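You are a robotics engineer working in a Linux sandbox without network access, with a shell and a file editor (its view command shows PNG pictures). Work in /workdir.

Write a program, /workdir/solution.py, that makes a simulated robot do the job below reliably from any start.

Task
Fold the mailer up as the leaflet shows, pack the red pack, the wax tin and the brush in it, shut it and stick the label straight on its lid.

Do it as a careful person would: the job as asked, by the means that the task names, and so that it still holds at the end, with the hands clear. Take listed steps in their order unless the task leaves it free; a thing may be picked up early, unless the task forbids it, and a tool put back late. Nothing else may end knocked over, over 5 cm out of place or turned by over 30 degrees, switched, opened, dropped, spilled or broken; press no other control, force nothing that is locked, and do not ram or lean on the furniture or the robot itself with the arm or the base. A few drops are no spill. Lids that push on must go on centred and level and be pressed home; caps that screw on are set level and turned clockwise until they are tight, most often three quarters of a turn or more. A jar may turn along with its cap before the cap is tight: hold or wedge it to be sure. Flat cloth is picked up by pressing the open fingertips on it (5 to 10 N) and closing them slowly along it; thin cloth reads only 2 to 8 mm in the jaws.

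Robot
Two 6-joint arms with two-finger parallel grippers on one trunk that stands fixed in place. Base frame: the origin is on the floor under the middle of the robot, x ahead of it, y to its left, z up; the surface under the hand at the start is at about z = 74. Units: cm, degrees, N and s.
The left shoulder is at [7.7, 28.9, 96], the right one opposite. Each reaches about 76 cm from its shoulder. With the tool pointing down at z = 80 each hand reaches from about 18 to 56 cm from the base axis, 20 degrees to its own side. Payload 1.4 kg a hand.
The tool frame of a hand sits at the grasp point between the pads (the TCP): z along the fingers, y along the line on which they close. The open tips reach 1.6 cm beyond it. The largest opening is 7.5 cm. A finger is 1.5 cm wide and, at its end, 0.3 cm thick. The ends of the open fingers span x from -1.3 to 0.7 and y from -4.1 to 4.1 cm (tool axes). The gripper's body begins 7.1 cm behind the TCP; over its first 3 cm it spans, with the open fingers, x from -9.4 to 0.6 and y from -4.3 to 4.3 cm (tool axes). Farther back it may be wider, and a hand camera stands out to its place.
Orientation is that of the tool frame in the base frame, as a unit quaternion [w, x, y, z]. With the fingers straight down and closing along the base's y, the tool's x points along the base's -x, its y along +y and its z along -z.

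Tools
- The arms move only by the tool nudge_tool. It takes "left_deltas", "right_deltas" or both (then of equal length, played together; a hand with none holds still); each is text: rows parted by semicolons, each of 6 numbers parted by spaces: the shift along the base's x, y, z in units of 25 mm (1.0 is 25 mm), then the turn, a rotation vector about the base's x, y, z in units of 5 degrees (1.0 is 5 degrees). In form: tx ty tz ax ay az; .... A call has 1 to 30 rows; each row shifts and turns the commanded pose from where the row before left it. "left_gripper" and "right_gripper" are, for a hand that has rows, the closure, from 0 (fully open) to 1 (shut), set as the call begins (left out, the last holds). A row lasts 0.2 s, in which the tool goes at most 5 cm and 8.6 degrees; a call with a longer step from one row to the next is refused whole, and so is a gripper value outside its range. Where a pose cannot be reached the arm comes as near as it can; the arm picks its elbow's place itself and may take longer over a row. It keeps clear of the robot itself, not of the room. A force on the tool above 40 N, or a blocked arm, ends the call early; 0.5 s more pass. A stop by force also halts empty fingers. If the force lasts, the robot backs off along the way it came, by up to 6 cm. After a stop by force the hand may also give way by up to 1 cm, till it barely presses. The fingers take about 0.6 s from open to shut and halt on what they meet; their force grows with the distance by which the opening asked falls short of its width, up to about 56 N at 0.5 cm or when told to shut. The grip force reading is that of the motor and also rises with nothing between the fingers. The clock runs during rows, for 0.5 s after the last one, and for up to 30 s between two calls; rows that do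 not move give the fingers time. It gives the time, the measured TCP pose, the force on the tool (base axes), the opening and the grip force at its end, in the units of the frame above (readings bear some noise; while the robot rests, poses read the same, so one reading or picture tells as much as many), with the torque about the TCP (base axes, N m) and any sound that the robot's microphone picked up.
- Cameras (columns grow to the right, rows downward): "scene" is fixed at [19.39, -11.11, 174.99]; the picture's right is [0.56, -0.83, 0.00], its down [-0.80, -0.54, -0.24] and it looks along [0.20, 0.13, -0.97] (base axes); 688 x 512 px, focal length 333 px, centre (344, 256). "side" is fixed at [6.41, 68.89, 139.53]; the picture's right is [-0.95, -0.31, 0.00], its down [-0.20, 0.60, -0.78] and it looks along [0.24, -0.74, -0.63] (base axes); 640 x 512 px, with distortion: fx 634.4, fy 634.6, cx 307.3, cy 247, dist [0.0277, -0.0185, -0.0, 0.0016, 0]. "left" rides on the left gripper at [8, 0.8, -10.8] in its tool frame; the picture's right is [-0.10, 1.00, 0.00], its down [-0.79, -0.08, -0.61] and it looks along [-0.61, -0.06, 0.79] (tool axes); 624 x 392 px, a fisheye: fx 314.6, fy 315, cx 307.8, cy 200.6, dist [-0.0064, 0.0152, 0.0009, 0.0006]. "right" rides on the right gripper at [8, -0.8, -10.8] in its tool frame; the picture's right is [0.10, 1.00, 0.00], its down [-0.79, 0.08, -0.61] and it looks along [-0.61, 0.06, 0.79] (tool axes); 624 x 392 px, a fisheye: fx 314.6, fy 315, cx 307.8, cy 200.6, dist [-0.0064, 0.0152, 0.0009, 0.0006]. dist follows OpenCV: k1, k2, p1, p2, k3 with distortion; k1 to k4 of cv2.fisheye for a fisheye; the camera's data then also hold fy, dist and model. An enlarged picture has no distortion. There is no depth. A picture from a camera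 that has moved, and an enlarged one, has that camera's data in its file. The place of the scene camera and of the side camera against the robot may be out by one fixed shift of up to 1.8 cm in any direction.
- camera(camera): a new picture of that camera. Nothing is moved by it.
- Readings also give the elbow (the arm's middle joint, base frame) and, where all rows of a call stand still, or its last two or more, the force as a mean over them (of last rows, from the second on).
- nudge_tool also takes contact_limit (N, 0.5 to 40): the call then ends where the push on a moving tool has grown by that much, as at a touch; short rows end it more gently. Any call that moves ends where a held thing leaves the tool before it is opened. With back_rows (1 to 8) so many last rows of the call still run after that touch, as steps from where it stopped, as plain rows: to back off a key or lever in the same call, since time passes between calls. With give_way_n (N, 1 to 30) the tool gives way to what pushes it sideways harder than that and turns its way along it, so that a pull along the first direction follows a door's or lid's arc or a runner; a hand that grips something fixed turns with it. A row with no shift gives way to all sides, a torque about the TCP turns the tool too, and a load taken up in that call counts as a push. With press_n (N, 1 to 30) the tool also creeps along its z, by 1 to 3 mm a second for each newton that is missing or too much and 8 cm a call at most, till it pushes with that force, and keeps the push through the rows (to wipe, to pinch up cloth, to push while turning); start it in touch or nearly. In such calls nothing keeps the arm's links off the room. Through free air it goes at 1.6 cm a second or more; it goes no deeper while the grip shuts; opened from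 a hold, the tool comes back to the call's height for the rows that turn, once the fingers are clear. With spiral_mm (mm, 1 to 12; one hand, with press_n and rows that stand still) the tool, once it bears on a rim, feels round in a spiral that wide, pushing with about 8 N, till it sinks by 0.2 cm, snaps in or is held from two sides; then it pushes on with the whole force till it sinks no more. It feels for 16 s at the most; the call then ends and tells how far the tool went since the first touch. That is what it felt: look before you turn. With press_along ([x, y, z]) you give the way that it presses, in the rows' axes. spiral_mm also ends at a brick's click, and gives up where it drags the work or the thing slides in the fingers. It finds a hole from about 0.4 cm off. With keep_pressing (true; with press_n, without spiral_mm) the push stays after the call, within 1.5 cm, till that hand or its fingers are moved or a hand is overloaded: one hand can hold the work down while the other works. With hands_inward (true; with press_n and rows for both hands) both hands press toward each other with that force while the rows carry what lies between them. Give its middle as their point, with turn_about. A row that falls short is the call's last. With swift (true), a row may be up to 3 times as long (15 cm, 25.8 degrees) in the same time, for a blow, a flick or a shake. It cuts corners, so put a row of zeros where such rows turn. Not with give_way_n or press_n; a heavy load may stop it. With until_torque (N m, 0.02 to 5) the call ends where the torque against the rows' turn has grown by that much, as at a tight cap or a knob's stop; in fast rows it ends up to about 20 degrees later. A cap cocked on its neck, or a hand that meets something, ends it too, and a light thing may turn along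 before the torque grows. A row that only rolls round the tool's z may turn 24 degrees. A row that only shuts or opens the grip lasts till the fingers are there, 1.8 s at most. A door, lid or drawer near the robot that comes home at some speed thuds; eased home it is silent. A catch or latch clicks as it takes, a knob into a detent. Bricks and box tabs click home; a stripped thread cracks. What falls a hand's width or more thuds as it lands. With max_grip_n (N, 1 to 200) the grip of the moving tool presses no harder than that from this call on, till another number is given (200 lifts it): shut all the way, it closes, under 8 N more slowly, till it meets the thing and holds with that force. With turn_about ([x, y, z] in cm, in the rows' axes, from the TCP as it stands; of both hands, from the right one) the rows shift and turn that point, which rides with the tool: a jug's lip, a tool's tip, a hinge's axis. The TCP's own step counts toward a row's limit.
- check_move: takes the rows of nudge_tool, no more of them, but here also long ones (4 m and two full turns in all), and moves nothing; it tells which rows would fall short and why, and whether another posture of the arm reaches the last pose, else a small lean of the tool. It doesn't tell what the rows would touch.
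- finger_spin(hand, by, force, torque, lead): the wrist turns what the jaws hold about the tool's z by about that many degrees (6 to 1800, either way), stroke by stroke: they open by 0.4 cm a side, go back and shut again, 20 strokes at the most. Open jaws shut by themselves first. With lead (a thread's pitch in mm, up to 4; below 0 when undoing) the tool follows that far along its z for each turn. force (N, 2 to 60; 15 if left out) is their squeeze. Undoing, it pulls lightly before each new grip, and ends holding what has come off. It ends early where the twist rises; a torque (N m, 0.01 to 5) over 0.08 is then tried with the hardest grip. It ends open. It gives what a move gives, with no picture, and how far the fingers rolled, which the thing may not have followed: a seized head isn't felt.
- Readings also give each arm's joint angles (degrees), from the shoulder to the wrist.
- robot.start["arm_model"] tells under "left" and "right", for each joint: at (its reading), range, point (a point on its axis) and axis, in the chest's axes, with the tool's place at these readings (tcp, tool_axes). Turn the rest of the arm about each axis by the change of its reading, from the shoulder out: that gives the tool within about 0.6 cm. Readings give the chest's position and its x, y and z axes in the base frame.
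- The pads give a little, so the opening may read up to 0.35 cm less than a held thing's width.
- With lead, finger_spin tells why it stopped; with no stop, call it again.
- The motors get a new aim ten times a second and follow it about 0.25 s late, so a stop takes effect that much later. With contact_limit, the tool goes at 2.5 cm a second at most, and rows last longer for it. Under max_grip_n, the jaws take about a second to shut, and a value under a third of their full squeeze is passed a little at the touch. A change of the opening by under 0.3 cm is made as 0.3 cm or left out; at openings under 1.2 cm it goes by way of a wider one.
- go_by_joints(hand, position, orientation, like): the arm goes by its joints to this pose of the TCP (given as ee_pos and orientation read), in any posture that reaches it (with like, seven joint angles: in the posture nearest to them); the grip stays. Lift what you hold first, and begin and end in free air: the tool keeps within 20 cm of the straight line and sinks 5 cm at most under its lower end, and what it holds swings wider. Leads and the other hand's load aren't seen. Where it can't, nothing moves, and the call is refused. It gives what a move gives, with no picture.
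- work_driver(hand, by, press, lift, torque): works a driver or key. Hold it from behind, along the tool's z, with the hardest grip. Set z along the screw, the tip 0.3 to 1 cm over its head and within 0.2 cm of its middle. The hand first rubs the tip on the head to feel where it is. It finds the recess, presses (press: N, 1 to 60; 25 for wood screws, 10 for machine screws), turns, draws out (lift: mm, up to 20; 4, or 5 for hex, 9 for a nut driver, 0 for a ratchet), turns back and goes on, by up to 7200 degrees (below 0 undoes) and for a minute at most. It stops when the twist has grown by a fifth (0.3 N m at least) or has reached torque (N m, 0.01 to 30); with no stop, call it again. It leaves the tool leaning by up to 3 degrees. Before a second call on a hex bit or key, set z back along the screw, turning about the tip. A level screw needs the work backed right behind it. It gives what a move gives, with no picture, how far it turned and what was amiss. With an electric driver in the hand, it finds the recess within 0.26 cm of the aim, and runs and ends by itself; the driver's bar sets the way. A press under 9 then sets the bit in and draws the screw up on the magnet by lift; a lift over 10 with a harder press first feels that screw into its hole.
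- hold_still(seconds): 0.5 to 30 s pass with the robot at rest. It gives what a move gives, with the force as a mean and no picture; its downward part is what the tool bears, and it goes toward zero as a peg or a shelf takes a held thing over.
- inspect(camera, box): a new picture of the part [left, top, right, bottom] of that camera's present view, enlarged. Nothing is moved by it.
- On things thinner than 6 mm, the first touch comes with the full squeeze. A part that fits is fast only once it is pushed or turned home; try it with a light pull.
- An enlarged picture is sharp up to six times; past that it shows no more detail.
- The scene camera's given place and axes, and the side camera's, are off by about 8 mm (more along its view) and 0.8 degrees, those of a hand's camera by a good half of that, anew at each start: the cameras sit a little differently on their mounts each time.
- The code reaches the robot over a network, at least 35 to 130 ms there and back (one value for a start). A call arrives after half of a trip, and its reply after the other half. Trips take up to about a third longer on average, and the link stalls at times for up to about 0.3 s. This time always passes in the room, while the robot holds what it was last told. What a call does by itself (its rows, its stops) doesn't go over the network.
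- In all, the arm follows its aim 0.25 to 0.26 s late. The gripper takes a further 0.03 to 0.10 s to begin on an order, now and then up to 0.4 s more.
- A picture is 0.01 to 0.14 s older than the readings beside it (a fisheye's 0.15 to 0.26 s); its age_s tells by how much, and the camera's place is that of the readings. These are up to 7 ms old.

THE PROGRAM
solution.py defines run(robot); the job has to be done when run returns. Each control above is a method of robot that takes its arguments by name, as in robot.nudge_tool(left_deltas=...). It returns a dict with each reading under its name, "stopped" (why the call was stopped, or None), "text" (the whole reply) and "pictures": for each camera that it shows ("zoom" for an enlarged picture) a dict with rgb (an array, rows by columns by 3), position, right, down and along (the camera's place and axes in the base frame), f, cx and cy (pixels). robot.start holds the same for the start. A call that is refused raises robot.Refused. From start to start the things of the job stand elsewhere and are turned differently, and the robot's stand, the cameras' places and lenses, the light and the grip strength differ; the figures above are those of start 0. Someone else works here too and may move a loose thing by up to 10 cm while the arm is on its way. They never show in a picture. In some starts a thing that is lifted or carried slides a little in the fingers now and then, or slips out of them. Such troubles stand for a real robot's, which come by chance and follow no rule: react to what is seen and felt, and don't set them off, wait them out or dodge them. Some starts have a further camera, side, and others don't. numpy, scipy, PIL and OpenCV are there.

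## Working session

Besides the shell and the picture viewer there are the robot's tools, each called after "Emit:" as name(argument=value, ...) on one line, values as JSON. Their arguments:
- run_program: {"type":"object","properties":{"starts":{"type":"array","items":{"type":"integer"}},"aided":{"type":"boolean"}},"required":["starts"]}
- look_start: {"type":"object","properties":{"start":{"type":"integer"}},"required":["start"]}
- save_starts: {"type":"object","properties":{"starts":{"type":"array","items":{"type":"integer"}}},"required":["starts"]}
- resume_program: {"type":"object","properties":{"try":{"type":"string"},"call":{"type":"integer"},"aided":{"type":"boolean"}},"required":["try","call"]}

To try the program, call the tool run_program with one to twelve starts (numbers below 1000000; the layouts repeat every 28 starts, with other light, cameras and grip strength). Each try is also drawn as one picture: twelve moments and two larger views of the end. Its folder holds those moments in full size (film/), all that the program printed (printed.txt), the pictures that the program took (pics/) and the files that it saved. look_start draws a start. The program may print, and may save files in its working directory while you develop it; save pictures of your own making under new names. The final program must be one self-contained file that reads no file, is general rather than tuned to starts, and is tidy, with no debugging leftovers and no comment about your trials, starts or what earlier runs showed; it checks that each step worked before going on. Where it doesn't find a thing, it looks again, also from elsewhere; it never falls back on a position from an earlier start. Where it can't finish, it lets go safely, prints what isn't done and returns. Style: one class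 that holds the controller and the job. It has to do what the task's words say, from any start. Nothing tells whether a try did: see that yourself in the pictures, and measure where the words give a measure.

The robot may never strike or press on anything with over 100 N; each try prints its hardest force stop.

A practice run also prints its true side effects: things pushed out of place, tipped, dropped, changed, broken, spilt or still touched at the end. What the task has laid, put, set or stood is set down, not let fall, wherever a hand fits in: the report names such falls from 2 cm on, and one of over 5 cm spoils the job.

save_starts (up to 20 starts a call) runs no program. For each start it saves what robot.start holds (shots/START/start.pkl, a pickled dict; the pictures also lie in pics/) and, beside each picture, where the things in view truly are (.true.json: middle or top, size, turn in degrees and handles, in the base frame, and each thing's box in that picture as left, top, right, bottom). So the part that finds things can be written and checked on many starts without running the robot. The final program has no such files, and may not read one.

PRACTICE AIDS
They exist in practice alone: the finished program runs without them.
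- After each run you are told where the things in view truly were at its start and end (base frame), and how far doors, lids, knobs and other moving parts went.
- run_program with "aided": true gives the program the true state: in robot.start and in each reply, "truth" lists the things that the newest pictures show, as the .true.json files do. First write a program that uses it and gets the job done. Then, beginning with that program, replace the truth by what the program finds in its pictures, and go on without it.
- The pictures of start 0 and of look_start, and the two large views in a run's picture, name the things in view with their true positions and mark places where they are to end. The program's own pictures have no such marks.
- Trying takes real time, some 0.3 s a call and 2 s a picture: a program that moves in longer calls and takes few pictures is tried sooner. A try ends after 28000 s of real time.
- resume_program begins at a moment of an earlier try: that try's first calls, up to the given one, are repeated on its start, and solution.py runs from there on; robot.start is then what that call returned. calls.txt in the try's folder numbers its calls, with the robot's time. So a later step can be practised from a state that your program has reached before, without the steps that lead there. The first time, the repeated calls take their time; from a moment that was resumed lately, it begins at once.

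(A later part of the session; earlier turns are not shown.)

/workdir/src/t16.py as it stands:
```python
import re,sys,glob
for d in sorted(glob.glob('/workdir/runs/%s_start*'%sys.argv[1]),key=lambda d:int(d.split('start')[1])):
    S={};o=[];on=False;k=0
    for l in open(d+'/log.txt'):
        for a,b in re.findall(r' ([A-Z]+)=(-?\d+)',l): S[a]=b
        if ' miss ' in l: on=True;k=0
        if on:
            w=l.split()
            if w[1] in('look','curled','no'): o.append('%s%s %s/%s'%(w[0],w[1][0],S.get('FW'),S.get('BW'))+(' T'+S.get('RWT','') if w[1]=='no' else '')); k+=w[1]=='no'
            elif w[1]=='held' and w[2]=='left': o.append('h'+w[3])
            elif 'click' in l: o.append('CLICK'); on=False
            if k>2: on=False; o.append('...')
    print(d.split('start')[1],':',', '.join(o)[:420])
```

View /workdir/tmp/a.png

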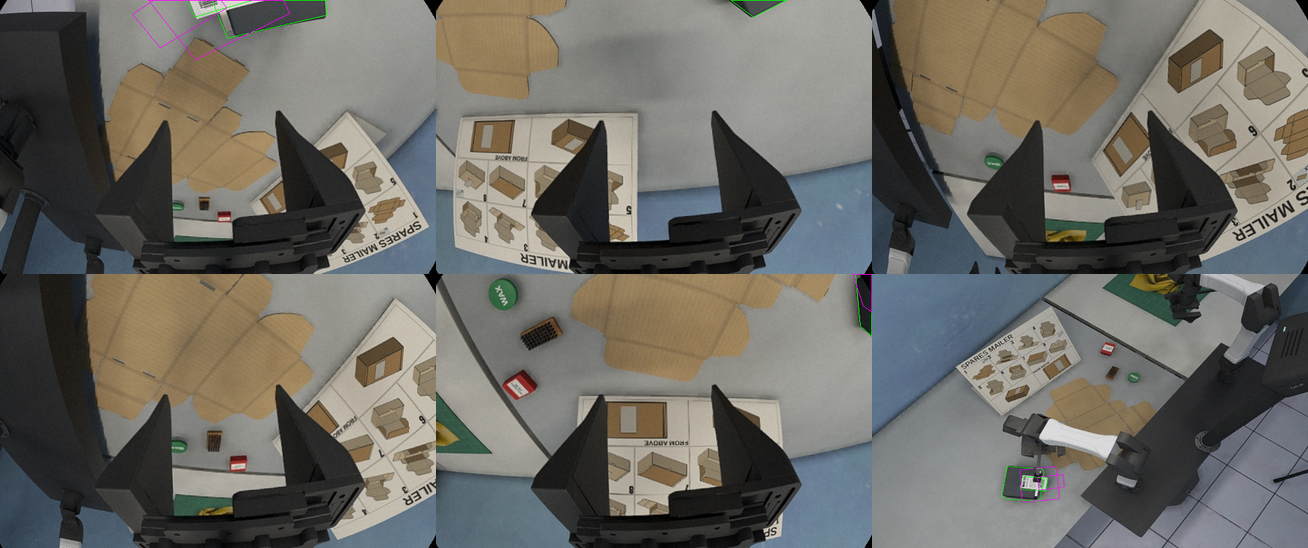

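```bash
cd /workdir/src && cat plan.py
```

```text
    # Making room, and packing

    def mailer_points(self, box):
        return carry(box, np.vstack([carry(panel_frame(name, self.folds), panel_points(name)) for name in PANELS]))

    def stage_poses(self, stage, box):
        for names, u, v, z, *angles in STAGES[stage][1]:
            for arm in map(self.arms.get, names):
                rotation = lean(arm, *angles)
                yield arm, box @ pose(vec(u, arm.side * v, z) - rotation @ TIP, rotation)

    def choose_place(self, stage):
        """The least cost and its place for the mailer at a stage: clear of what must stay, and in easy reach of both arms."""
        fixed = np.vstack([carry(self.things["label feeder"], solid_points("label feeder")), CHEST]
                          + [carry(self.things["leaflet"], solid_points("leaflet") + (0, side, 0)) for side in (-20, 20)])
        tree, card, best = KDTree(fixed), self.mailer_points(np.eye(4))[::3], (np.inf, None)
        places = np.vstack([place_of(self.box), block(np.arange(27, 44), np.arange(-26, 13), np.arange(-20, 31, 10))])
        costs = (places - STAGES[stage][0]) ** 2 @ vec(0.15, 0.04, 0.015)
        costs[0] -= 2
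        for index in np.argsort(costs):
            cost, box = costs[index], on_table(*places[index])
            if cost >= best[0]:
                break
            poses = list(self.stage_poses(stage, box))
            margin = 1.8 if index else 0.3
            if tree.query(carry(box, card), distance_upper_bound=2)[0].min() < margin:
                continue
            if any(clearance(arm.side, tool, 2, fixed) < 0.7 * margin for arm, tool in poses):
                continue
            for arm, tool in poses:
                angles = self.postures(arm, tool, 0.15) if cost < best[0] else None
                cost += np.inf if angles is None else 0.04 * max(0, angles[2] - 144) ** 2
            if cost < best[0]:
                best = cost, places[index]
        return best

    def make_room(self, stage):
        """Choose the mailer's place for a stage and set aside the items that would be in the way."""
        _, place = self.choose_place(stage)
        if place is None:
            raise Trouble("there is no room to work on the %s" % stage)
        swept = [self.mailer_points(on_table(*stop)) for stop in np.linspace(place_of(self.box), place, 6)]
        swept = np.vstack(swept + [hand_corners(arm.side, tool, 4) for arm, tool in self.stage_poses(stage, on_table(*place))])
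        tree = KDTree(swept[swept[:, 2] < TABLE + 4, :2])
        ahead = [name for name in ITEMS if name in self.things and tree.query(carry(self.things[name], SOLIDS[name])[:, :2])[0].min() < 1.8]
        for name in sorted(ahead, key=lambda name: self.things[name][0, 3]):
            self.carry_item(name, lambda: self.spare_places(name, swept))
        return place

    def spare_places(self, name, taken):
        """Free places on the table for an item, the handiest first."""
        taken = np.vstack([taken] + [carry(frame, solid_points(other)) for other, frame in self.things.items() if other != name])
        spots = GRID[::4, ::4][ndimage.minimum_filter(self.bare, 17)[::4, ::4]][:, :2]
        spots = spots[KDTree(taken[:, :2]).query(spots)[0] > 7.5]
        spots = sorted(spots, key=lambda spot: np.hypot(*(spot - (53, -36))))
        return [on_table(*spot, heading_of(spot - self.right.points[0, :2])) for spot in spots[:30] + spots[30:210:6]]

    def choose_grasp(self, name, targets, pitches):
        """A hold on an item with which the right arm can take it up and set it on one of the targets."""
        arm, frame = self.right, self.things[name]
        width, obstacles = min(7.5, 2 * SOLIDS[name][:, 1].max() + 2.8), self.obstacles(arm, name)
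        for shift, skew in product((0, 1.7, -1.7), (0, 18, -18)) if pitches is PITCHES else [(0, 0)]:
            options = []
            for spin, pitch, roll in block(skew + np.arange(0, 360, 30 if name == "wax tin" else 180), pitches, (0, -12, 12)):
                rotation = lean(arm, 0, pitch, roll)
                grasp = tip_at((0, 0, 0), rotation, (-0.25, 0, 1.1))
                grasp[2, 3] += 0.1 - carry(grasp, block((-1, 0.5), (-width / 2, width / 2), 1.6))[:, 2].min()
                tool = frame @ pose((shift, 0, 0), turn((0, 0, spin))) @ grasp
                gap = clearance(arm.side, tool, width, CHEST)
                angles = self.postures(arm, tool, 0.08) if gap > 0.8 else None
                if angles is not None and room(arm, angles, width, obstacles[obstacles[:, 0] > 16]) > 0:
                    options.append((abs(roll) + abs(pitch - 30) / 5 + abs(angles[5]) / 20 + max(0, angles[2] - 135) + 15 / gap, tool, grasp))
            for _, tool, grasp in sorted(options, key=lambda option: option[0])[:6]:
                for target in targets:
                    if self.postures(arm, target @ grasp, 0.08) is not None:
                        return tool, target, grasp, width
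        return None

    def packed(self, name):
        return self.folds["left outer wall"] > 80 and np.all(np.abs(inverse(self.box) @ self.things[name])[:2, 3] < (5, 8.5))

    def set_down(self, arm, tool, height):
        self.travel(arm, pose(height * UP) @ tool, extra=1.5, within=0.2)
        self.go(arm, pose(1.2 * UP) @ tool, 6)
        self.go(arm, pose(0.1 * UP) @ tool, 3)

    def carry_item(self, name, targets, pitches=PITCHES, height=4):
        """Take an item up and set it down on one of `targets()`, by way of a spare place if no one hold suits both."""
        arm, size = self.right, 2 * SOLIDS[name][:, 1].max()
        for _ in range(8):
            self.locate(name)
            if self.packed(name):
                return
            direct = self.choose_grasp(name, targets(), pitches)
            plan = direct or self.choose_grasp(name, self.spare_places(name, self.mailer_points(self.box)), PITCHES)
            if plan is None:
                break
            tool, target, grasp, width = plan
            try:
                self.travel(arm, pose(UP) @ tool @ pose(-2.5 * UP), width, max_grip_n=200, within=0.2)
                if self.has_moved(name):
                    continue
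                self.go(arm, pose(0.4 * UP) @ tool, 5, rest=0)
                self.go(arm, pose(-0.3 * UP) @ tool, 3, 3)
                self.log('table', (self.where(arm) - tool)[:3, 3].round(1))
                self.relax(arm)
                self.jaws(arm, 0, 14 if name == "red pack" else 28)
                self.held(arm, size - 0.7, size + 0.35)
                del self.things[name]
                self.go(arm, pose(UP) @ tool @ pose(-3.5 * UP), 8)
                self.set_down(arm, target @ grasp, height)
                self.held(arm, size - 0.7, size + 0.6)
                self.things[name] = target
            except Trouble:
                direct = None
                if name not in self.things and arm.width > 1:
                    self.set_down(arm, tool, 4)
            self.jaws(arm, arm.width + 1)
            self.rise(arm, height)
            if direct:
                return
        raise Trouble("the %s could not be moved" % name)

    def pack(self):
        if not np.allclose(self.make_room("lid"), place_of(self.box)):
            self.retry(partial(self.take_side, "lid"))
            self.let_go(self.right, 3.5, 3, 5)
            self.overlook()
        self.park(self.left)
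        for name, v in zip(ITEMS, (5, -0.5, -5.5)):
            self.look("lid")
            self.retry(partial(self.carry_item, name, lambda: [self.box @ pose((0.3, v, CARD))], (32, 38), 8), 2)
            del self.things[name]
```

```bash
cd /workdir/src && cat finish.py; cat harness.py
```

```text
    # Shutting and labelling

    def hold_tuck(self, arm):
        """Take the tuck flap, and hold the lid upright and the mailer down."""
        def spot(u, z):
            return self.at((u, arm.side * 4.5, z), lean(arm, 90, 35))

        u = carry(panel_frame("tuck flap", self.folds), (26.5, 0, 0))[0]
        self.travel(arm, spot(u, 25), 5, max_grip_n=200, within=0.25)
        self.go(arm, spot(u, 19.8))
        self.go(arm, spot(5.65, 19.8), grip=2)
        self.jaws(arm, 0)
        self.held(arm, 0.1, 0.7)
        self.go(arm, spot(5.65, 19.6), 3, 7)
        self.folds.update({"lid": 0, "tuck flap": 0})

    def wing_spot(self, arm, u, v):
        return self.at((u, arm.side * v, 11.8), lean(arm, 90, 60 - 6 * arm.side), (-0.5, -arm.side * 2.7, 1.55))

    def pinch_wing(self, arm):
        """Wrap a wing of the upright lid around with one finger, and pinch it to the lid."""
        self.travel(arm, self.wing_spot(arm, 8.5, 12), 5.4, max_grip_n=200, within=0.3)
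        self.go(arm, [self.wing_spot(arm, *point) for point in ((4.5, 12), (2.1, 11.3), (1.5, 9), (2, 7.2), (2.9, 6.3))], 5)
        self.jaws(arm, 0, 40)
        self.held(arm, 0.38, 1.3)
        self.folds[arm.name + " lid wing"] = 170

    def leave_wing(self, arm):
        self.jaws(arm, 5.4)
        self.go(arm, [self.wing_spot(arm, 2.5, 8.5), self.wing_spot(arm, 2.5, 12)], 8)
        self.folds[arm.name + " lid wing"] = 92

    def crease_tuck(self, arm):
        grasp = inverse(self.box) @ self.aimed(arm)

        def spot(tilt):
            return self.box @ about(vec(5.65, 0, 17.1), (0, -tilt, 0)) @ grasp

        top = self.reach_of(arm, spot, range(20, 66, 3))
        self.go(arm, [spot(tilt) for tilt in np.linspace(0, top, 8)], 6)
        self.peek('bent %d' % top)
        self.go(arm, [spot(tilt) for tilt in np.linspace(top, top / 2, 4)], 8)
        self.let_go(arm, 3, 5)

    def tuck_in(self):
        """The right hand leads the lid down by its edge; the left bends the flap under, so that it enters behind the front wall."""
        arm, other = self.left, self.right
        grasp, places = inverse(self.box) @ self.aimed(other), np.linspace(place_of(self.box), self.make_room("tuck"), 9)

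        def hold(lid, place=places[-1]):
            return on_table(*place) @ about(vec(5.65, 0, LID), (0, -lid, 0)) @ grasp

        def flap(lower, tuck):
            frame = self.box @ panel_frame("tuck flap", {"back wall": 90, "lid": self.folds["lid"] + self.folds["back wall"] - 90 + lower, "tuck flap": tuck})
            rotation = self.box[:3, :3] @ lean(arm, 90, 36, -tuck / 12)
            return tip_at(carry(frame, (26, 1.5, 0)), rotation, vec(0.3, -3.5, 1.55)), frame[:3, :3] @ vec(0.3, 0, 2 + tuck / 40)

        def bend(*lowered):
            self.go(other, hold(52), 5, 3)
            self.folds["lid"] = 50
            self.look("lid", "tuck flap")
            self.travel(arm, flap(0, self.folds["tuck flap"] - 25)[0], 7, max_grip_n=200, within=0.25)
            for lower, tuck in [*product([0], np.linspace(self.folds["tuck flap"] + 10, 112, 5)), *product(lowered, [112])]:
                spot, push = flap(lower, tuck)
                self.move({arm.name: spot, other.name: hold(52 + 1.15 * lower)}, 3, {arm.name: push, other.name: -push * (1, 1, 0.5)}, rest=1)
                if tuck > 111: self.peek('l%d %s' % (lower, (self.where(arm) - spot)[:3, 3].round(1)))
            self.move({arm.name: self.at((-0.5, 1.5, 14.5 - lower / 6), lean(arm, 90, 36), (0.3, 3.5, 1.55)), other.name: self.aimed(other)}, 4)
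            self.folds.update({"lid": self.folds["lid"] + lower, "tuck flap": 60 + 2 * lower})
            self.travel(arm, self.at((-5, 16, 15), lean(arm, 90, 30)))

        self.stand_by(arm)
        self.go(other, [hold(*stage) for stage in zip(np.linspace(0, 52, 9), places)], 5, 3)
        for lowered in [()] + [(6, 12, 18)] * 4:
            self.held(other, 0.38, 1.3)
            try:
                bend(*lowered)
                self.look("tuck flap")
            except Trouble:
                self.stand_by(arm)
                continue
            if lowered and self.folds["tuck flap"] > 82 and self.folds["base"] < 5:
                break
        else:
            raise Trouble("the tuck flap does not go in")
        self.folds["lid"] = 66
        self.touch_lid(5)
        self.let_go(other, 1.8, 7)
        self.folds["right lid wing"] = 100
        self.go(arm, self.lid_spot(0), 4, 8)
        self.folds.update({"lid": 90, "tuck flap": 88})
        self.rise(arm, 4)
        self.overlook("lid")

    def lid_spot(self, height):
        return self.at((-2.5, 2, LID + 0.15 + height), lean(self.left, 90, 36), (0.3, 0, 1.55))

    def touch_lid(self, force):
        height = 8.15 * np.tan(np.radians(90 - max(self.folds["lid"], 55)))
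        self.travel(self.left, self.lid_spot(height + 1.5), 0, max_grip_n=200)
        self.go(self.left, self.lid_spot(height), 3, force)

    def press_lid(self):
        self.touch_lid(3)
        self.go(self.left, self.lid_spot(0), 4, 15)
        self.rise(self.left, 4)
        self.overlook("lid")

    def shut(self):
        def left_wing():
            self.hold_tuck(self.right)
            self.pinch_wing(self.left)
            self.leave_wing(self.left)
            self.let_go(self.right, 4, up=6)
            self.overlook("lid", "tuck flap", "left lid wing")

        def right_wing():
            self.hold_tuck(self.left)
            self.pinch_wing(self.right)
            self.go(self.right, self.aimed(self.right), press=4)

        self.overlook("lid", "tuck flap")
        self.insist("the lid's left wing is not folded", left_wing, lambda: self.folds["left lid wing"] > 80)
        self.insist("the lid's right wing is not folded", right_wing, lambda: self.folds["right lid wing"] > 80)
        self.crease_tuck(self.left)
        self.look("tuck flap")
        self.tuck_in()
        self.insist("the lid is not shut", self.press_lid, lambda: self.folds["lid"] + self.folds["back wall"] > 173)

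    def reaches(self, arm, tool, width):
        angles = self.postures(arm, tool, 0.05) if clearance(arm.side, tool, width, CHEST) > 0.7 else None
        return angles is not None and angles[2] < 149

    def plan_label(self):
        """The handiest way to take the label and lay it on the lid: the hand, its two orientations and the mailer's place."""
        seat, feeder = self.things["label feeder"] @ LABEL_SEAT, carry(self.things["label feeder"], solid_points("label feeder"))
        places, lid = [place_of(self.box)] + [vec(42, -5, yaw) for yaw in (0, -14, -24, -34, -44)], block(range(-6, 7), range(-10, 11), LID)

        @lru_cache(None)
        def takes(name, *angles):
            arm, tools = self.arms[name], [seat @ tip_at((u, 0, z), label_hold(*angles)) for u, z in ((-3.5, -0.8), (-3.8, 2), (-1, 5))]
            return clearance(arm.side, tools[0], 3, feeder, 2) > 0.3 and all(map(partial(self.reaches, arm), tools, (3, 3, 0)))

        @lru_cache(None)
        def lays(name, index, *angles):
            arm, tools = self.arms[name], [tip_at((u, 0, LID + z), label_hold(*angles)) for u, z in ((-2.8, 0.9), (-6, 2.5), (0, 7))]
            boxes = [on_table(*places[index] + (0, 0, yaw)) for yaw in ((5, -5) if index else (0,))]
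            return (clearance(arm.side, tools[0], 1.4, lid, 2) > 0.3
                    and all(self.reaches(arm, box @ tool, 1.4) for box in boxes for tool in tools))

        options = product((("left", 1), ("left", -1), ("right", -1)), range(-60, 61, 15), (40, 50, 60, 68, 75, 82, 88), (40, 54, 68), range(len(places)))
        costs = {(name, flip, skew, take, lay, index): (skew / 20 + self.arms[name].side / 2) ** 2 + ((take - 45) / 14) ** 2 + lay / 14 + 2 * np.sqrt(index)
                 for (name, flip), skew, take, lay, index in options}
        for name, flip, skew, take, lay, index in sorted(costs, key=costs.get):
            if takes(name, take, skew, flip) and lays(name, index, lay, skew, flip):
                self.log('label plan', name, flip, skew, take, lay, places[index])
                return self.arms[name], (take, skew, flip), (lay, skew, flip), places[index]
        raise Trouble("the label cannot be reached")

    def take_label(self, arm, angles):
        """Get one finger under the label's free end, pinch it and peel it off."""
        def spots(*points):
            return [self.things["label feeder"] @ LABEL_SEAT @ tip_at((u, 0, z), label_hold(*angles)) for u, z in points]

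        self.travel(arm, *spots((-3.8, 2.5)), 4, max_grip_n=200, within=0.2)
        self.go(arm, spots((-3.5, -0.8)), 4, within=0.2)
        self.peek('under')
        self.go(arm, spots((-3.1, 0)), 1, grip=0, max_grip_n=30, rest=5)
        self.jaws(arm, 0)
        self.peek('pinched')
        self.go(arm, spots((-2.6, 2), (-1, 5)), 3, rest=0)
        with suppress(Trouble):
            self.go(arm, spots((0, 7.5)), 3, rest=0)
            self.go(arm, spots((1, 10)), 3)
        self.peek('peeled')

    def dab_spot(self, arm, u, height):
        return self.at((u, 0, LID + height), turn((0, 15, 0)) @ lean(arm, 80, 30), (0.3, 0, 1.55))

    def sight_label(self, arm):
        """With this hand's camera over the lid, find the label's place on it, or None."""
        lens, frame, obstacles, options = vec(8, 0, -10.8), self.box @ pose(LID * UP), self.obstacles(arm), []
        for aside, angles in product((0, 4, 8, 14), block((50, 75, 100, 125), (-25, -15, -5, 5), (0, 15, -15))):
            goal = self.at((0, arm.side * aside, LID + 19), lean(arm, *angles), lens)
            options.append((np.arccos(unit(carry(inverse(goal), frame[:3, 3]) - lens) @ vec(-0.3, 0, 0.95)) + aside / 30, goal))
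        for _, goal in sorted(options, key=lambda option: option[0]):
            angles = self.postures(arm, goal, 0.1)
            if angles is not None and room(arm, angles, 1, obstacles) > 1.3:
                self.travel(arm, goal, 0, max_grip_n=200)
                break
        seen = find_label([self.view(name, self.mailer_points(self.box)) for name in (*self.cameras[:-2], arm.name)], frame)
        return None if seen is None else place_of(inverse(frame) @ seen)

    def fetch_label(self):
        """Set the mailer right for the label and peel that off; gives the hand and its orientation over the lid."""
        self.sight_feeder()
        for _ in range(4):
            arm, take, lay, place = self.plan_label()
            if np.allclose(place, place_of(self.box)):
                break
            self.slide(place)
        self.stand_by(self.right)
        if arm is self.right:
            self.travel(self.left, pose((16, 62, 102), lean(self.left, -60, 5)))
        self.take_label(arm, take)
        return arm, lay

    def lay_label(self, arm, dip, skew, flip):
        """Set the label straight over the lid and lay it down, far end first; the other hand holds that end while this one lets go."""
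        other, shift = self.other(arm), vec(0.6, 0, 0)
        arc = [vec(4.25, 0) + 7.3 * cos_sin(180 - angle) for angle in np.linspace(dip, 6, 5)]

        def spot(u, z):
            return self.at(shift + (u, 0, LID + z), label_hold(dip, skew, flip))

        self.travel(arm, spot(*arc[0] + (0, 5)), extra=2)
        with suppress(Trouble):
            self.look()
        for _ in range(3):
            self.go(arm, spot(*arc[0] + (0, 2.4)), 4, within=0.15)
            frame = self.box @ pose(shift + (4.25, 0, LID + 2.4), turn((0, dip, 0))) @ pose((-4.25, 0, 0))
            seen = find_label([self.view(name, self.mailer_points(self.box)) for name in self.cameras[:-2]], frame)
            if seen is None:
                break
            twist = place_of(inverse(frame) @ seen)[2]
            self.log('air', twist, carry(inverse(self.box) @ seen, (4.25, 0, 0)), self.truth.get('label'), place_of(self.box))
            if abs(twist) < 4.5:
                shift += np.clip((4.25, 0, 0) - carry(inverse(self.box) @ seen, (4.25, 0, 0)), (-1, -2, 0), (1, 2, 0))
                break
            skew -= 0.7 * twist
        with suppress(Trouble):
            self.go(arm, spot(*arc[0] + (0, 2)), 4, within=0.15)
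            self.go(arm, [spot(*point) for point in arc], 3)
            self.travel(other, self.dab_spot(other, 3.1, 3), 0, max_grip_n=200, within=0.2)
            self.go(other, self.dab_spot(other, 3.1, 0), 3, 6)
        self.jaws(arm, 1.4)
        with suppress(Trouble):
            self.go(arm, [spot(-4, 1.4), spot(-5.2, 1.8), spot(-6, 2.5)], 2)
            self.go(arm, spot(-8, 3.2), 2)
        self.peek('left it')
        self.stand_by(arm)
        self.rise(other, 3)

    def rub_label(self, arm):
        self.look()
        self.travel(arm, self.dab_spot(arm, 2, 2), 0, max_grip_n=200)
        for u in (2, 0.6, -0.8, -2.2, -3.5):
            self.go(arm, self.dab_spot(arm, u, 1.2), rest=0)
            self.go(arm, self.dab_spot(arm, u, 0), 3, 6)
            self.rise(arm, 1)
        return self.sight_label(arm)

    def sight_feeder(self):
        for _ in range(3):
            known = self.things["label feeder"]
            self.hover(self.left, (known @ LABEL_SEAT)[:3, 3])
            view = self.view("left")
            self.things["label feeder"] = fit_solid([view], "label feeder", place_of(known) + block((0, -5, 5), (0, -5, 5), 0))[0]
            if np.linalg.norm((known - self.things["label feeder"])[:2, 3]) < 2:
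                break

    def label(self):
        def step():
            arm, angles = self.fetch_label()
            self.lay_label(arm, *angles)
            place = self.retry(partial(self.rub_label, self.other(arm)))
            self.log('label', place, self.truth.get('label'), place_of(self.box))
            if place is None:
                raise Trouble("the label is not on the lid")
            return place

        if abs(self.retry(step, 4)[2]) > 6:
            raise Trouble("the label is not straight on the lid")

    def run(self):
        steps = (("measuring the blank", partial(self.retry, self.calibrate)), ("finding the things", partial(self.retry, self.survey)),
                 ("folding the mailer", self.fold_up), ("packing it", self.pack), ("shutting it", self.shut), ("labelling it", self.label))
        for index, (_, step) in enumerate(steps):
            try:
                step()
                self.log('DONE', _); self.save()
            except Trouble as trouble:
                print("Stopped: %s. Not done: %s." % (trouble, ", ".join(name for name, _ in steps[index:])))
                self.withdraw()
                break
        for arm in self.arms.values():
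            with suppress(Trouble):
                self.park(arm)


import pickle, glob, time, traceback
np.set_printoptions(precision=2,suppress=True,linewidth=200)
TM={}
class Dev(MailerJob):
    def __init__(s,robot,resume=None):
        MailerJob.__init__(s,SimpleNamespace(start=pickle.load(open('/workdir/runs/%s/start.pkl'%resume[0],'rb'))) if resume else robot); s.n=0; s.truth={}; s.fresh={}; s.told={}; s.tbox=None; s.start0=None
        class W:
            start=robot.start
            def __getattr__(w,k):
                f=getattr(robot,k)
                if k=='Refused': return f
                def g(**a):
                    s.n+=1; t=time.time(); r=f(**a); TM[k]=round(TM.get(k,0)+time.time()-t,1); s.note(r)
                    for l in r['text'].split('\n'):
                        if 'heard' in l: s.log('SOUND',l[:80])
                    return r
                return g
        s.robot=W(); s.note(robot.start)
        if resume:
            d='/workdir/runs/'+resume[0]
            s.__dict__.update(pickle.load(open(d+'/state%d.pkl'%resume[1],'rb'))); s.left,s.right=s.arms.values(); s.take(robot.start); [a.__dict__.setdefault('adrift',True) for a in s.arms.values()]
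            W.start=pickle.load(open(d+'/start.pkl','rb'))
        pickle.dump(dict(W.start),open('start.pkl','wb'))
    def save(s):
        pickle.dump({k:v for k,v in s.__dict__.items() if k not in('robot','reply') and not callable(v)},open('state%d.pkl'%s.n,'wb'))
    def log(s,*a):
        with open('log.txt','a') as f: print(s.n,*a,file=f)
    def note(s,r):
        F={t['name']:t for t in r.get('truth') or []}; s.fresh.update(F); s.truth.update(F)
        if 'mailer' in F: s.tbox=on_table(*F['mailer']['centre'][:2],F['mailer']['yaw']+90)
        elif all('mailer %s wall top'%h in F for h in HANDS):
            a,c=[np.array(F['mailer %s wall top'%h]['centre']) for h in HANDS]; d=a-c
            if min(a[2],c[2])>80: s.tbox=on_table(*(a+c)[:2]/2,np.degrees(np.arctan2(-d[0],d[1])))
    def view(s,name,*a,**k):
        v=MailerJob.view(s,name,*a,**k)
        with open('views.pkl','ab') as f: pickle.dump(dict(n=s.n,name=name,picture={**v.picture,'rgb':cv2.imencode('.jpg',v.picture['rgb'][...,::-1],[1,95,cv2.IMWRITE_JPEG_SAMPLING_FACTOR,0x111111])[1]},camera=v.camera,seen=np.packbits(v.seen>0),box=s.box,folds=dict(s.folds),things=dict(s.things),tbox=s.tbox,truth=s.truth,fresh=s.fresh,asked=getattr(s,'asked',None),G=getattr(s,'G',None)),f)
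        return v
    def ts(s):
        F={n[7:]:t['now'] for n,t in s.truth.items() if 'now' in t}; m=s.fresh.get('mailer',{})
        return '%s t%s '%(place_of(s.G@s.tbox).round(1),m.get('tilt','?'))+' '.join(''.join(w[0] for w in n.split()).upper()+'=%.0f'%a for n,a in sorted(F.items()) if abs(a-s.told.get(n,0))>1.9 and not s.told.update({n:a}))
    def peek(s,tag):
        if not s.PEEK: return
        s.fresh={}
        for c in HANDS: s.view(c)
        s.log(tag,s.left.width,s.right.width,s.ts()); s.save()
    PEEK=True
    def fine(s,tag,h='right'):
        for c in ('scene',h): s.view(c)
        s.log(tag,s.left.width,s.right.width,[s.truth['mailer '+n]['now'] for n in ('front wall','back wall',h+' outer wall',h+' wall top',h+' inner wall')],'t',s.truth['mailer']['tilt'],*[carry(inverse(s.box)@s.where(a),TIP).round(1) for a in s.arms.values()]); s.save()
    def look(s,*names,**k):
        s.fresh={}; s.asked=names
        try: fit=MailerJob.look(s,*names,**k)
        finally: s.asked=None
        ab=lambda n:''.join(w[0] for w in n.split()).upper()
        if s.tbox is None: s.log('look',place_of(s.box).round(1),'s%.2f'%fit.share,*['%s=%.0f'%(ab(n),a) for n,a in s.folds.items() if abs(a-s.told.get(n,0))>3 and not s.told.update({n:a})])
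        else:
            T={n[7:]:t['now'] for n,t in s.fresh.items() if 'now' in t}; e=place_of(inverse(s.G@s.tbox)@s.box)
            s.log('look',s.ts(),*['ERR',e.round(1)]*bool(np.abs(e/(.45,.45,2.5)).max()>1),*['s%.2f'%fit.share]*bool(fit.share<.85),*['%s?%.0f/%.0f'%(ab(n),s.folds[n],a) for n,a in T.items() if abs(s.folds[n]-a)>(4 if n in names+('back wall',) else 15)])
        s.save()
    def insist(s,w,st,d,tries=4): return MailerJob.insist(s,w,st,d,min(tries,s.MAXT))
    MAXT=3
    def calibrate(s):
        MailerJob.calibrate(s); s.G=s.box@inverse(s.tbox) if s.tbox is not None else None
    def send(s,orders,*a,**k):
        try: return MailerJob.send(s,orders,*a,**k)
        except Trouble as e: s.log('STOP',s.left.angles[2].round(),s.right.angles[2].round(),[f.name for f in traceback.extract_stack()[-7:-2]]); raise
def _init(e,*a):
    Exception.__init__(e,*a)
    with open('log.txt','a') as f: print('  Trouble',str(e)[:100],traceback.extract_stack()[-3].name,file=f)
    TM['tr']=TM.get('tr',0)+1
    if TM['tr']>Dev.MAXTR: raise RuntimeError('too many troubles')
Dev.MAXTR=4
Trouble.__init__=_init
def run(robot):
    try: go(robot)
    except Exception as e: print('FAILED',repr(e)[:200],[(f.name,f.lineno) for f in traceback.extract_tb(e.__traceback__)[1:]])
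    print(TM,round(time.process_time()))
```

```bash
cd /workdir/src && cat t17.py; python3 t17.py 128; python3 t16.py 128; cat tr.sh lg.sh r.sh
```

```text
from lib import *
import re,warnings; warnings.simplefilter('ignore')
for run in sys.argv[1:]:
  for d in sorted(glob.glob('/workdir/runs/%s_start*'%run),key=lambda d:int(d.split('start')[1])):
    L=open(d+'/log.txt').read().split('\n'); o=[]
    I=[i for i,l in enumerate(L) if ' miss ' in l]
    if not I: continue
    I=[i for i in I if i<I[0]+8]; nxt=[l for l in L[I[-1]+1:] if ' look ' in l][0]
    for l in [L[i] for i in I]+[nxt]:
        n=int(l.split()[0]); S=pickle.load(open(d+'/state%d.pkl'%n,'rb')); F=S['folds']; T=S['truth']
        o.append('%s: %.1f/%.1f (l%.0f b%.1f)'%(l.split()[2][:4] if 'miss' in l else 'held',F['back wall'],T['mailer back wall']['now'],F['lid'],F['base']))
    print(d.split('/')[-1][:3],d.split('start')[1],' | '.join(o))
128 0 87: 86.0/89.1 (l1 b0.0) | held: 86.4/89.2 (l0 b-0.1)
128 2 87: 85.0/88.5 (l1 b0.2) | 88.9: 88.1/90.6 (l-2 b-0.1) | held: 90.7/90.8 (l-2 b0.3)
128 4 87: 86.2/88.2 (l-1 b-0.2) | held: 87.0/88.4 (l-1 b-0.2)
128 9 87: 83.8/87.8 (l0 b-1.8) | 90.2: 87.7/91.7 (l0 b-1.4) | held: 89.3/91.8 (l-0 b-0.2)
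128 11 87: 82.9/85.1 (l1 b-1.7) | 91.0: 87.0/91.6 (l-0 b0.7) | held: 88.5/91.8 (l-0 b-0.6)
128 12 87: 84.7/86.1 (l0 b-0.2) | 89.3: 86.9/88.7 (l0 b-0.6) | held: 86.9/88.6 (l0 b-0.1)
128 15 87: 84.4/85.6 (l-0 b-0.3) | 89.6: 89.2/90.1 (l-0 b0.2) | 87.4: 86.5/87.9 (l-0 b-0.0) | held: 86.9/88.0 (l-0 b-0.3)
128 16 87: 85.8/85.8 (l0 b1.0) | held: 84.6/86.3 (l-0 b-0.2)
128 17 87: 84.4/85.5 (l-0 b0.1) | 89.5: 88.4/89.8 (l0 b-0.2) | held: 88.2/89.9 (l0 b-0.3)
128 18 87: 85.7/85.8 (l-1 b-0.1) | held: 85.5/86.0 (l-1 b-0.2)
128 20 87: 86.5/89.3 (l-1 b-1.0) | held: 87.9/89.7 (l-1 b-0.2)
0 : h0.22, 519l 85/89, 528c 85/89, CLICK
2 : 557l 84/91, h0.2, 569l 87/91, 578c 87/91, 597n 87/91 T74, CLICK
4 : h0.2, 382l 86/88, 391c 86/88, CLICK
9 : 500l 85/92, h0.2, 511l 85/92, 520c 85/92, 539n 85/92 T60, 548n 85/92 T60, 557n 85/92 T60, ..., 781l 80/92, h0.21, 793l 80/92, 802c 80/92, 819n 92/92 T33, 829n 86/92 T30, 839n 92/92 T30, ..., h0.2, 1080l 86/88, 1090c 86/88, 1107n 92/88 T32, 1117n 89/88 T32, 1127n 92/88 T30, ...
11 : 431l 91/92, h0.21, 442l 91/92, 451c 91/92, 471n 91/92 T60, 480n 91/92 T60, 489n 91/92 T60, ..., 709l 91/90, h0.21, 722l 91/90, 731c 91/90, 748n 91/90 T36, 758n 91/90 T36, 768n 91/90 T34, ..., 1005l 91/92, h0.21, 1019l 91/92, 1029c 86/81, 1046n 92/81 T36, 1056n 92/81 T36, 1066n 92/81 T34, ...
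12 : 369l 87/89, h0.2, 380l 87/89, 389c 87/89, CLICK
13 : 
15 : 438l 90/90, 442l 90/88, h0.21, 453l 90/88, 462c 90/88, CLICK
16 : h0.21, 432l 90/86, 441c 90/86, CLICK
17 : 416l 89/90, h0.21, 427l 89/90, 437c 89/90, CLICK
18 : h0.21, 659l 86/86, 668c 86/86, 689n 86/86 T78, CLICK
20 : h0.2, 460l 89/89, 469c 89/89, CLICK
#!/bin/bash
# tr.sh run : troubles and stage ends
for d in $(ls -d /workdir/runs/$(printf %03d $((10#$1)))_start* | sort -V); do echo -n "## ${d##*start}: "; awk '{if ($1 ~ /^[0-9]+$/) n=$1} /Trouble/{sub(/ *Trouble /,""); gsub(/the |hand does not hold what it should/,""); if(length($0)>62) $0=substr($0,1,48) ".." $NF; printf "%s %s|", n, $0} /DONE/{printf "%s %s|", $1, toupper($3)} /STOP/{gsub(/[\x27,]/,""); printf "%s|", $0}' $d/log.txt | sed -E 's/ +/ /g'; echo; done
#!/bin/bash
# lg.sh run_start from to
d=$(ls -d /workdir/runs/$(printf %03d $((10#${1%_*})))_start${1#*_}); echo "## $1"
awk -v a=${2:-0} -v b=${3:-99999} '{if ($1 ~ /^[0-9]+$/) n=$1} n>=a && n<=b' $d/log.txt | sed -E 's/(\.[0-9]{2})[0-9]+/\1/g; s/np.float64|array//g; s/ +/ /g; s/\[ /[/g; s/ \]/]/g; s/ t0 / /; s/look //; s/'"'"'//g' | tr '\n' '|' ; echo
#!/bin/bash
# r.sh run_start call 'code'
cd /workdir/src; printf "def go(robot):\n    s=Dev(robot,resume=('%03d_start%s',%s)); L,R=s.left,s.right\n    %s\n" $((10#${1%_*})) ${1#*_} $2 "$3" > e2.py; ./mk.sh e2.py
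```

```bash
cd /workdir/src && cat model.py | head -120; grep -n "^def \|^[A-Z_]* =" geo.py
```

```text
UP = vec(0, 0, 1)
CARD = 0.3
LID = 6.45
TIP = vec(-0.25, 0, 1.55)
FINGER_ENDS = np.array([(0.52, -3.9, 1.43), (0.52, 3.9, 1.43)])


def tip_at(point, rotation, tip=TIP):
    """The tool pose that puts a point of the hand on the given point."""
    return pose(np.asarray(point, float) - rotation @ tip, rotation)


def mailer_panels():
    """The blank in its own frame (x toward the lid, y to the left): parent, hinge and outline of each panel.

    The base's hinge is its rear edge, about which the lid's weight can tip it up.
    """
    panels = {}

    def add(name, parent, out, distance, outline):
        out = vec(*out, 0)
        panels[name] = SimpleNamespace(parent=parent, out=out, axis=np.cross(out, UP), point=out * distance + UP * CARD / 2,
                                       outline=np.array(outline, float), length=(np.array(outline) @ out[:2]).max() - distance)

    def whole(half):
        return half + [(x, -y) for x, y in half[::-1]]

    add("base", None, (-1, 0), -5.65, whole([(-5.65, 9.82), (5.65, 9.82)]))
    add("front wall", "base", (-1, 0), 5.65, whole([(-10.9, 0.3), (-11.3, 0.9), (-11.9, 1.15), (-11.9, 9.5), (-5.65, 9.5)]))
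    add("back wall", "base", (1, 0), 5.65, whole([(5.65, 9.5), (11.95, 9.5)]))
    add("lid", "back wall", (1, 0), 11.95, whole([(11.95, 8.7), (22.6, 8.7)]))
    add("tuck flap", "lid", (1, 0), 22.6, whole([(22.6, 8.15), (26, 8.15), (27.1, 7.85), (27.95, 7.05), (28.3, 5.9)]))
    for hand, side in zip(HANDS, (1, -1)):
        ear = np.array([(5.95, 9.5), (5.95, 14.2), (6.3, 14.65), (10.2, 14.65), (11.5, 12.3), (11.75, 9.5)])
        for name, parent, distance, outline in (
                ("front ear", "front wall", 9.5, ear * (-1, 1)), ("back ear", "back wall", 9.5, ear),
                ("outer wall", "base", 9.82, [(-5.75, 9.82), (-5.75, 16.13), (5.75, 16.13), (5.75, 9.82)]),
                ("wall top", hand + " outer wall", 16.13, [(-5.35, 16.13), (-5.32, 16.8), (5.32, 16.8), (5.35, 16.13)]),
                ("inner wall", hand + " wall top", 16.8, [(-5.32, 16.8), (-5.05, 22.8), (5.05, 22.8), (5.32, 16.8)]),
                ("lid wing", "lid", 8.7, [(12.2, 8.7), (12.5, 10.3), (13.4, 11.7), (14.7, 12.9), (16.6, 14), (20.2, 14), (21.9, 8.7)])):
            add(hand + " " + name, parent, (0, side), distance, np.multiply(outline, (1, side)))
    return panels


PANELS = mailer_panels()


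@lru_cache(4096)
def hinge_motion(name, angle):
    return about(PANELS[name].point, PANELS[name].axis * angle)


def panel_frame(name, folds):
    """The motion that takes a panel from the flat blank to where the folds put it."""
    return np.eye(4) if name is None else panel_frame(PANELS[name].parent, folds) @ hinge_motion(name, folds.get(name, 0.0))


def beside(panel, along, distance, height):
    """A point at some distance outside a panel's hinge."""
    return np.r_[(panel.point + panel.out * distance)[:2] + along, height]


def block(xs, ys, zs):
    return np.array(np.meshgrid(xs, ys, zs), float).reshape(3, -1).T


@lru_cache(None)
def panel_points(name, step=0.7):
    """Points all over a panel of the flat blank."""
    outline = PANELS[name].outline
    rim = [np.linspace(a, b, int(np.linalg.norm(b - a) / step) + 2) for a, b in zip(outline, np.roll(outline, 1, 0))]
    grid = block(*(np.arange(low, high, 1.5 * step) for low, high in zip(outline.min(0), outline.max(0))), 0)[:, :2]
    inner = [p for p in grid if cv2.pointPolygonTest(outline.astype(np.float32), tuple(p), False) > 0]
    return np.insert(np.vstack(rim + inner), 2, CARD / 2, 1)


@lru_cache(None)
def hand_parts(side, width):
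    """Convex pieces of a hand in its tool frame; the first two are the fingertips."""
    cuts = ((1.55, -1.0, 0.3), (0, -1.8, 0.6), (-3, -5.2, 1.6), (-5.5, -9.5, 2.4))
    parts = [np.vstack([block((heel, 0.5), (k * width / 2, k * (width / 2 + thick)), z) for z, heel, thick in pair])
             for pair in zip(cuts, cuts[1:]) for k in (1, -1)]
    parts += [block((-9.4, 0.6), (-4.3, 4.3), (-10.5, -5.5)), block((-7, -2), (-5.25 - width / 2, 0), (-7.5, -5)),
              block((-7.2, -1.6), (-2.8, 2.8), (-21, -10.5)), block((-2, 9), (-1.5, 1.5), (-13.5, -11.5)),
              block((7.5, 10.5), (0.8 * side - 1.5, 0.8 * side + 1.5), (-13.5, -10.5))]
    return [ConvexHull(part) for part in parts]


def hand_gaps(side, tool, width, points, first=0):
    """About how far each of the points is from the hand; below zero where it lies inside."""
    local = carry(inverse(tool), points)
    return np.min([(part.equations[:, :3] @ local.T + part.equations[:, 3:]).max(0) for part in hand_parts(side, round(width, 1))[first:]], 0)


def clearance(side, tool, width, points, first=0):
    return hand_gaps(side, tool, width, points, first).min()


def hand_corners(side, tool, width, first=0):
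    return carry(tool, np.vstack([part.points for part in hand_parts(side, round(width, 1))[first:]]))


def balls(points, radius=0.0):
    return np.c_[points, np.full(len(points), radius)]


def arm_balls(arm, angles):
    """Balls that cover the links from the shoulder to the wrist."""
    tool, places, axes = chain(arm, angles)
    wrist = carry(tool, (-4.4, 0, -16.6))
    return balls(np.vstack([np.linspace(places[1], places[2], 6), np.linspace(places[2], places[3], 8),
                            (places[3] + wrist) / 2, wrist - 5.5 * axes[4]]), 4.3)


def hand_balls(tool):
    """Balls that cover a hand."""
    return np.vstack([balls(carry(tool, block((-7, -2), (-4, 0, 3), -7.5)), 3.5), balls(carry(tool, block(-2, (-2, 2), -2)), 3.2),
                      balls(carry(tool, block((-4.4, 0, 3, 6, 9), 0, -12)), 2.8)])
15:HANDS = ("left", "right")
16:TABLE = 74.0
17:JOINTS = [0, 1, 3, 4, 5, 6]
19:FRICTION = np.array([0.3, 1.18, 0.85, 0.78, 0.68, 0.6])
20:DROOP = np.array([0.0, -0.25, -0.1, -0.1, -0.05, 0.0])
21:PLAY = np.array([0.22, 0.06, 0.02, 0.05, 0.05, 0.06])
22:GAIN = np.radians([80.0, 80.0, 80.0, 10.0, 10.0, 10.0])
24:ERROR_MEAN = np.r_[0, 0.4, 0.2, np.zeros(9), 0.3, 0, 0.1, 0, -0.75, 0, 0.06, 0.03, 0.55, 1.15]
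25:ERROR_SPREAD = np.r_[0.5, 0.8, 0.8, 2.5, 2.0, 3.0, [0.35] * 3, [0.3] * 3, 0.9, 0.3, 0.25, 0.15, 0.25, 0.05, 0.03, 0.04, 0.1, 0.2]
28:def vec(*values):
32:def unit(v):
37:def turn(degrees):
42:def turn_of(matrix):
46:def pose(position=(0, 0, 0), rotation=None):
54:def on_table(x, y, yaw=0.0):
58:def heading_of(vector):
62:def place_of(frame):
66:def cos_sin(degrees):
70:def lean(arm, yaw=0.0, pitch=0.0, roll=0.0):
75:def label_hold(dip, skew, flip):
80:def about(point, degrees):
86:def inverse(frame):
90:def carry(frame, points):
94:def difference(a, b):
99:def shifted(frame, step):
103:def chain(arm, angles):
114:def weight_torques(arm, angles):
122:def true_pose(arm, angles, way, errors=None, load=None):
131:def solve(arm, goal, angles):
150:def make_arm(start, name):
162:def read_pose(reply, name):
167:def camera_pose(picture):
172:def project(picture, camera, points):
```

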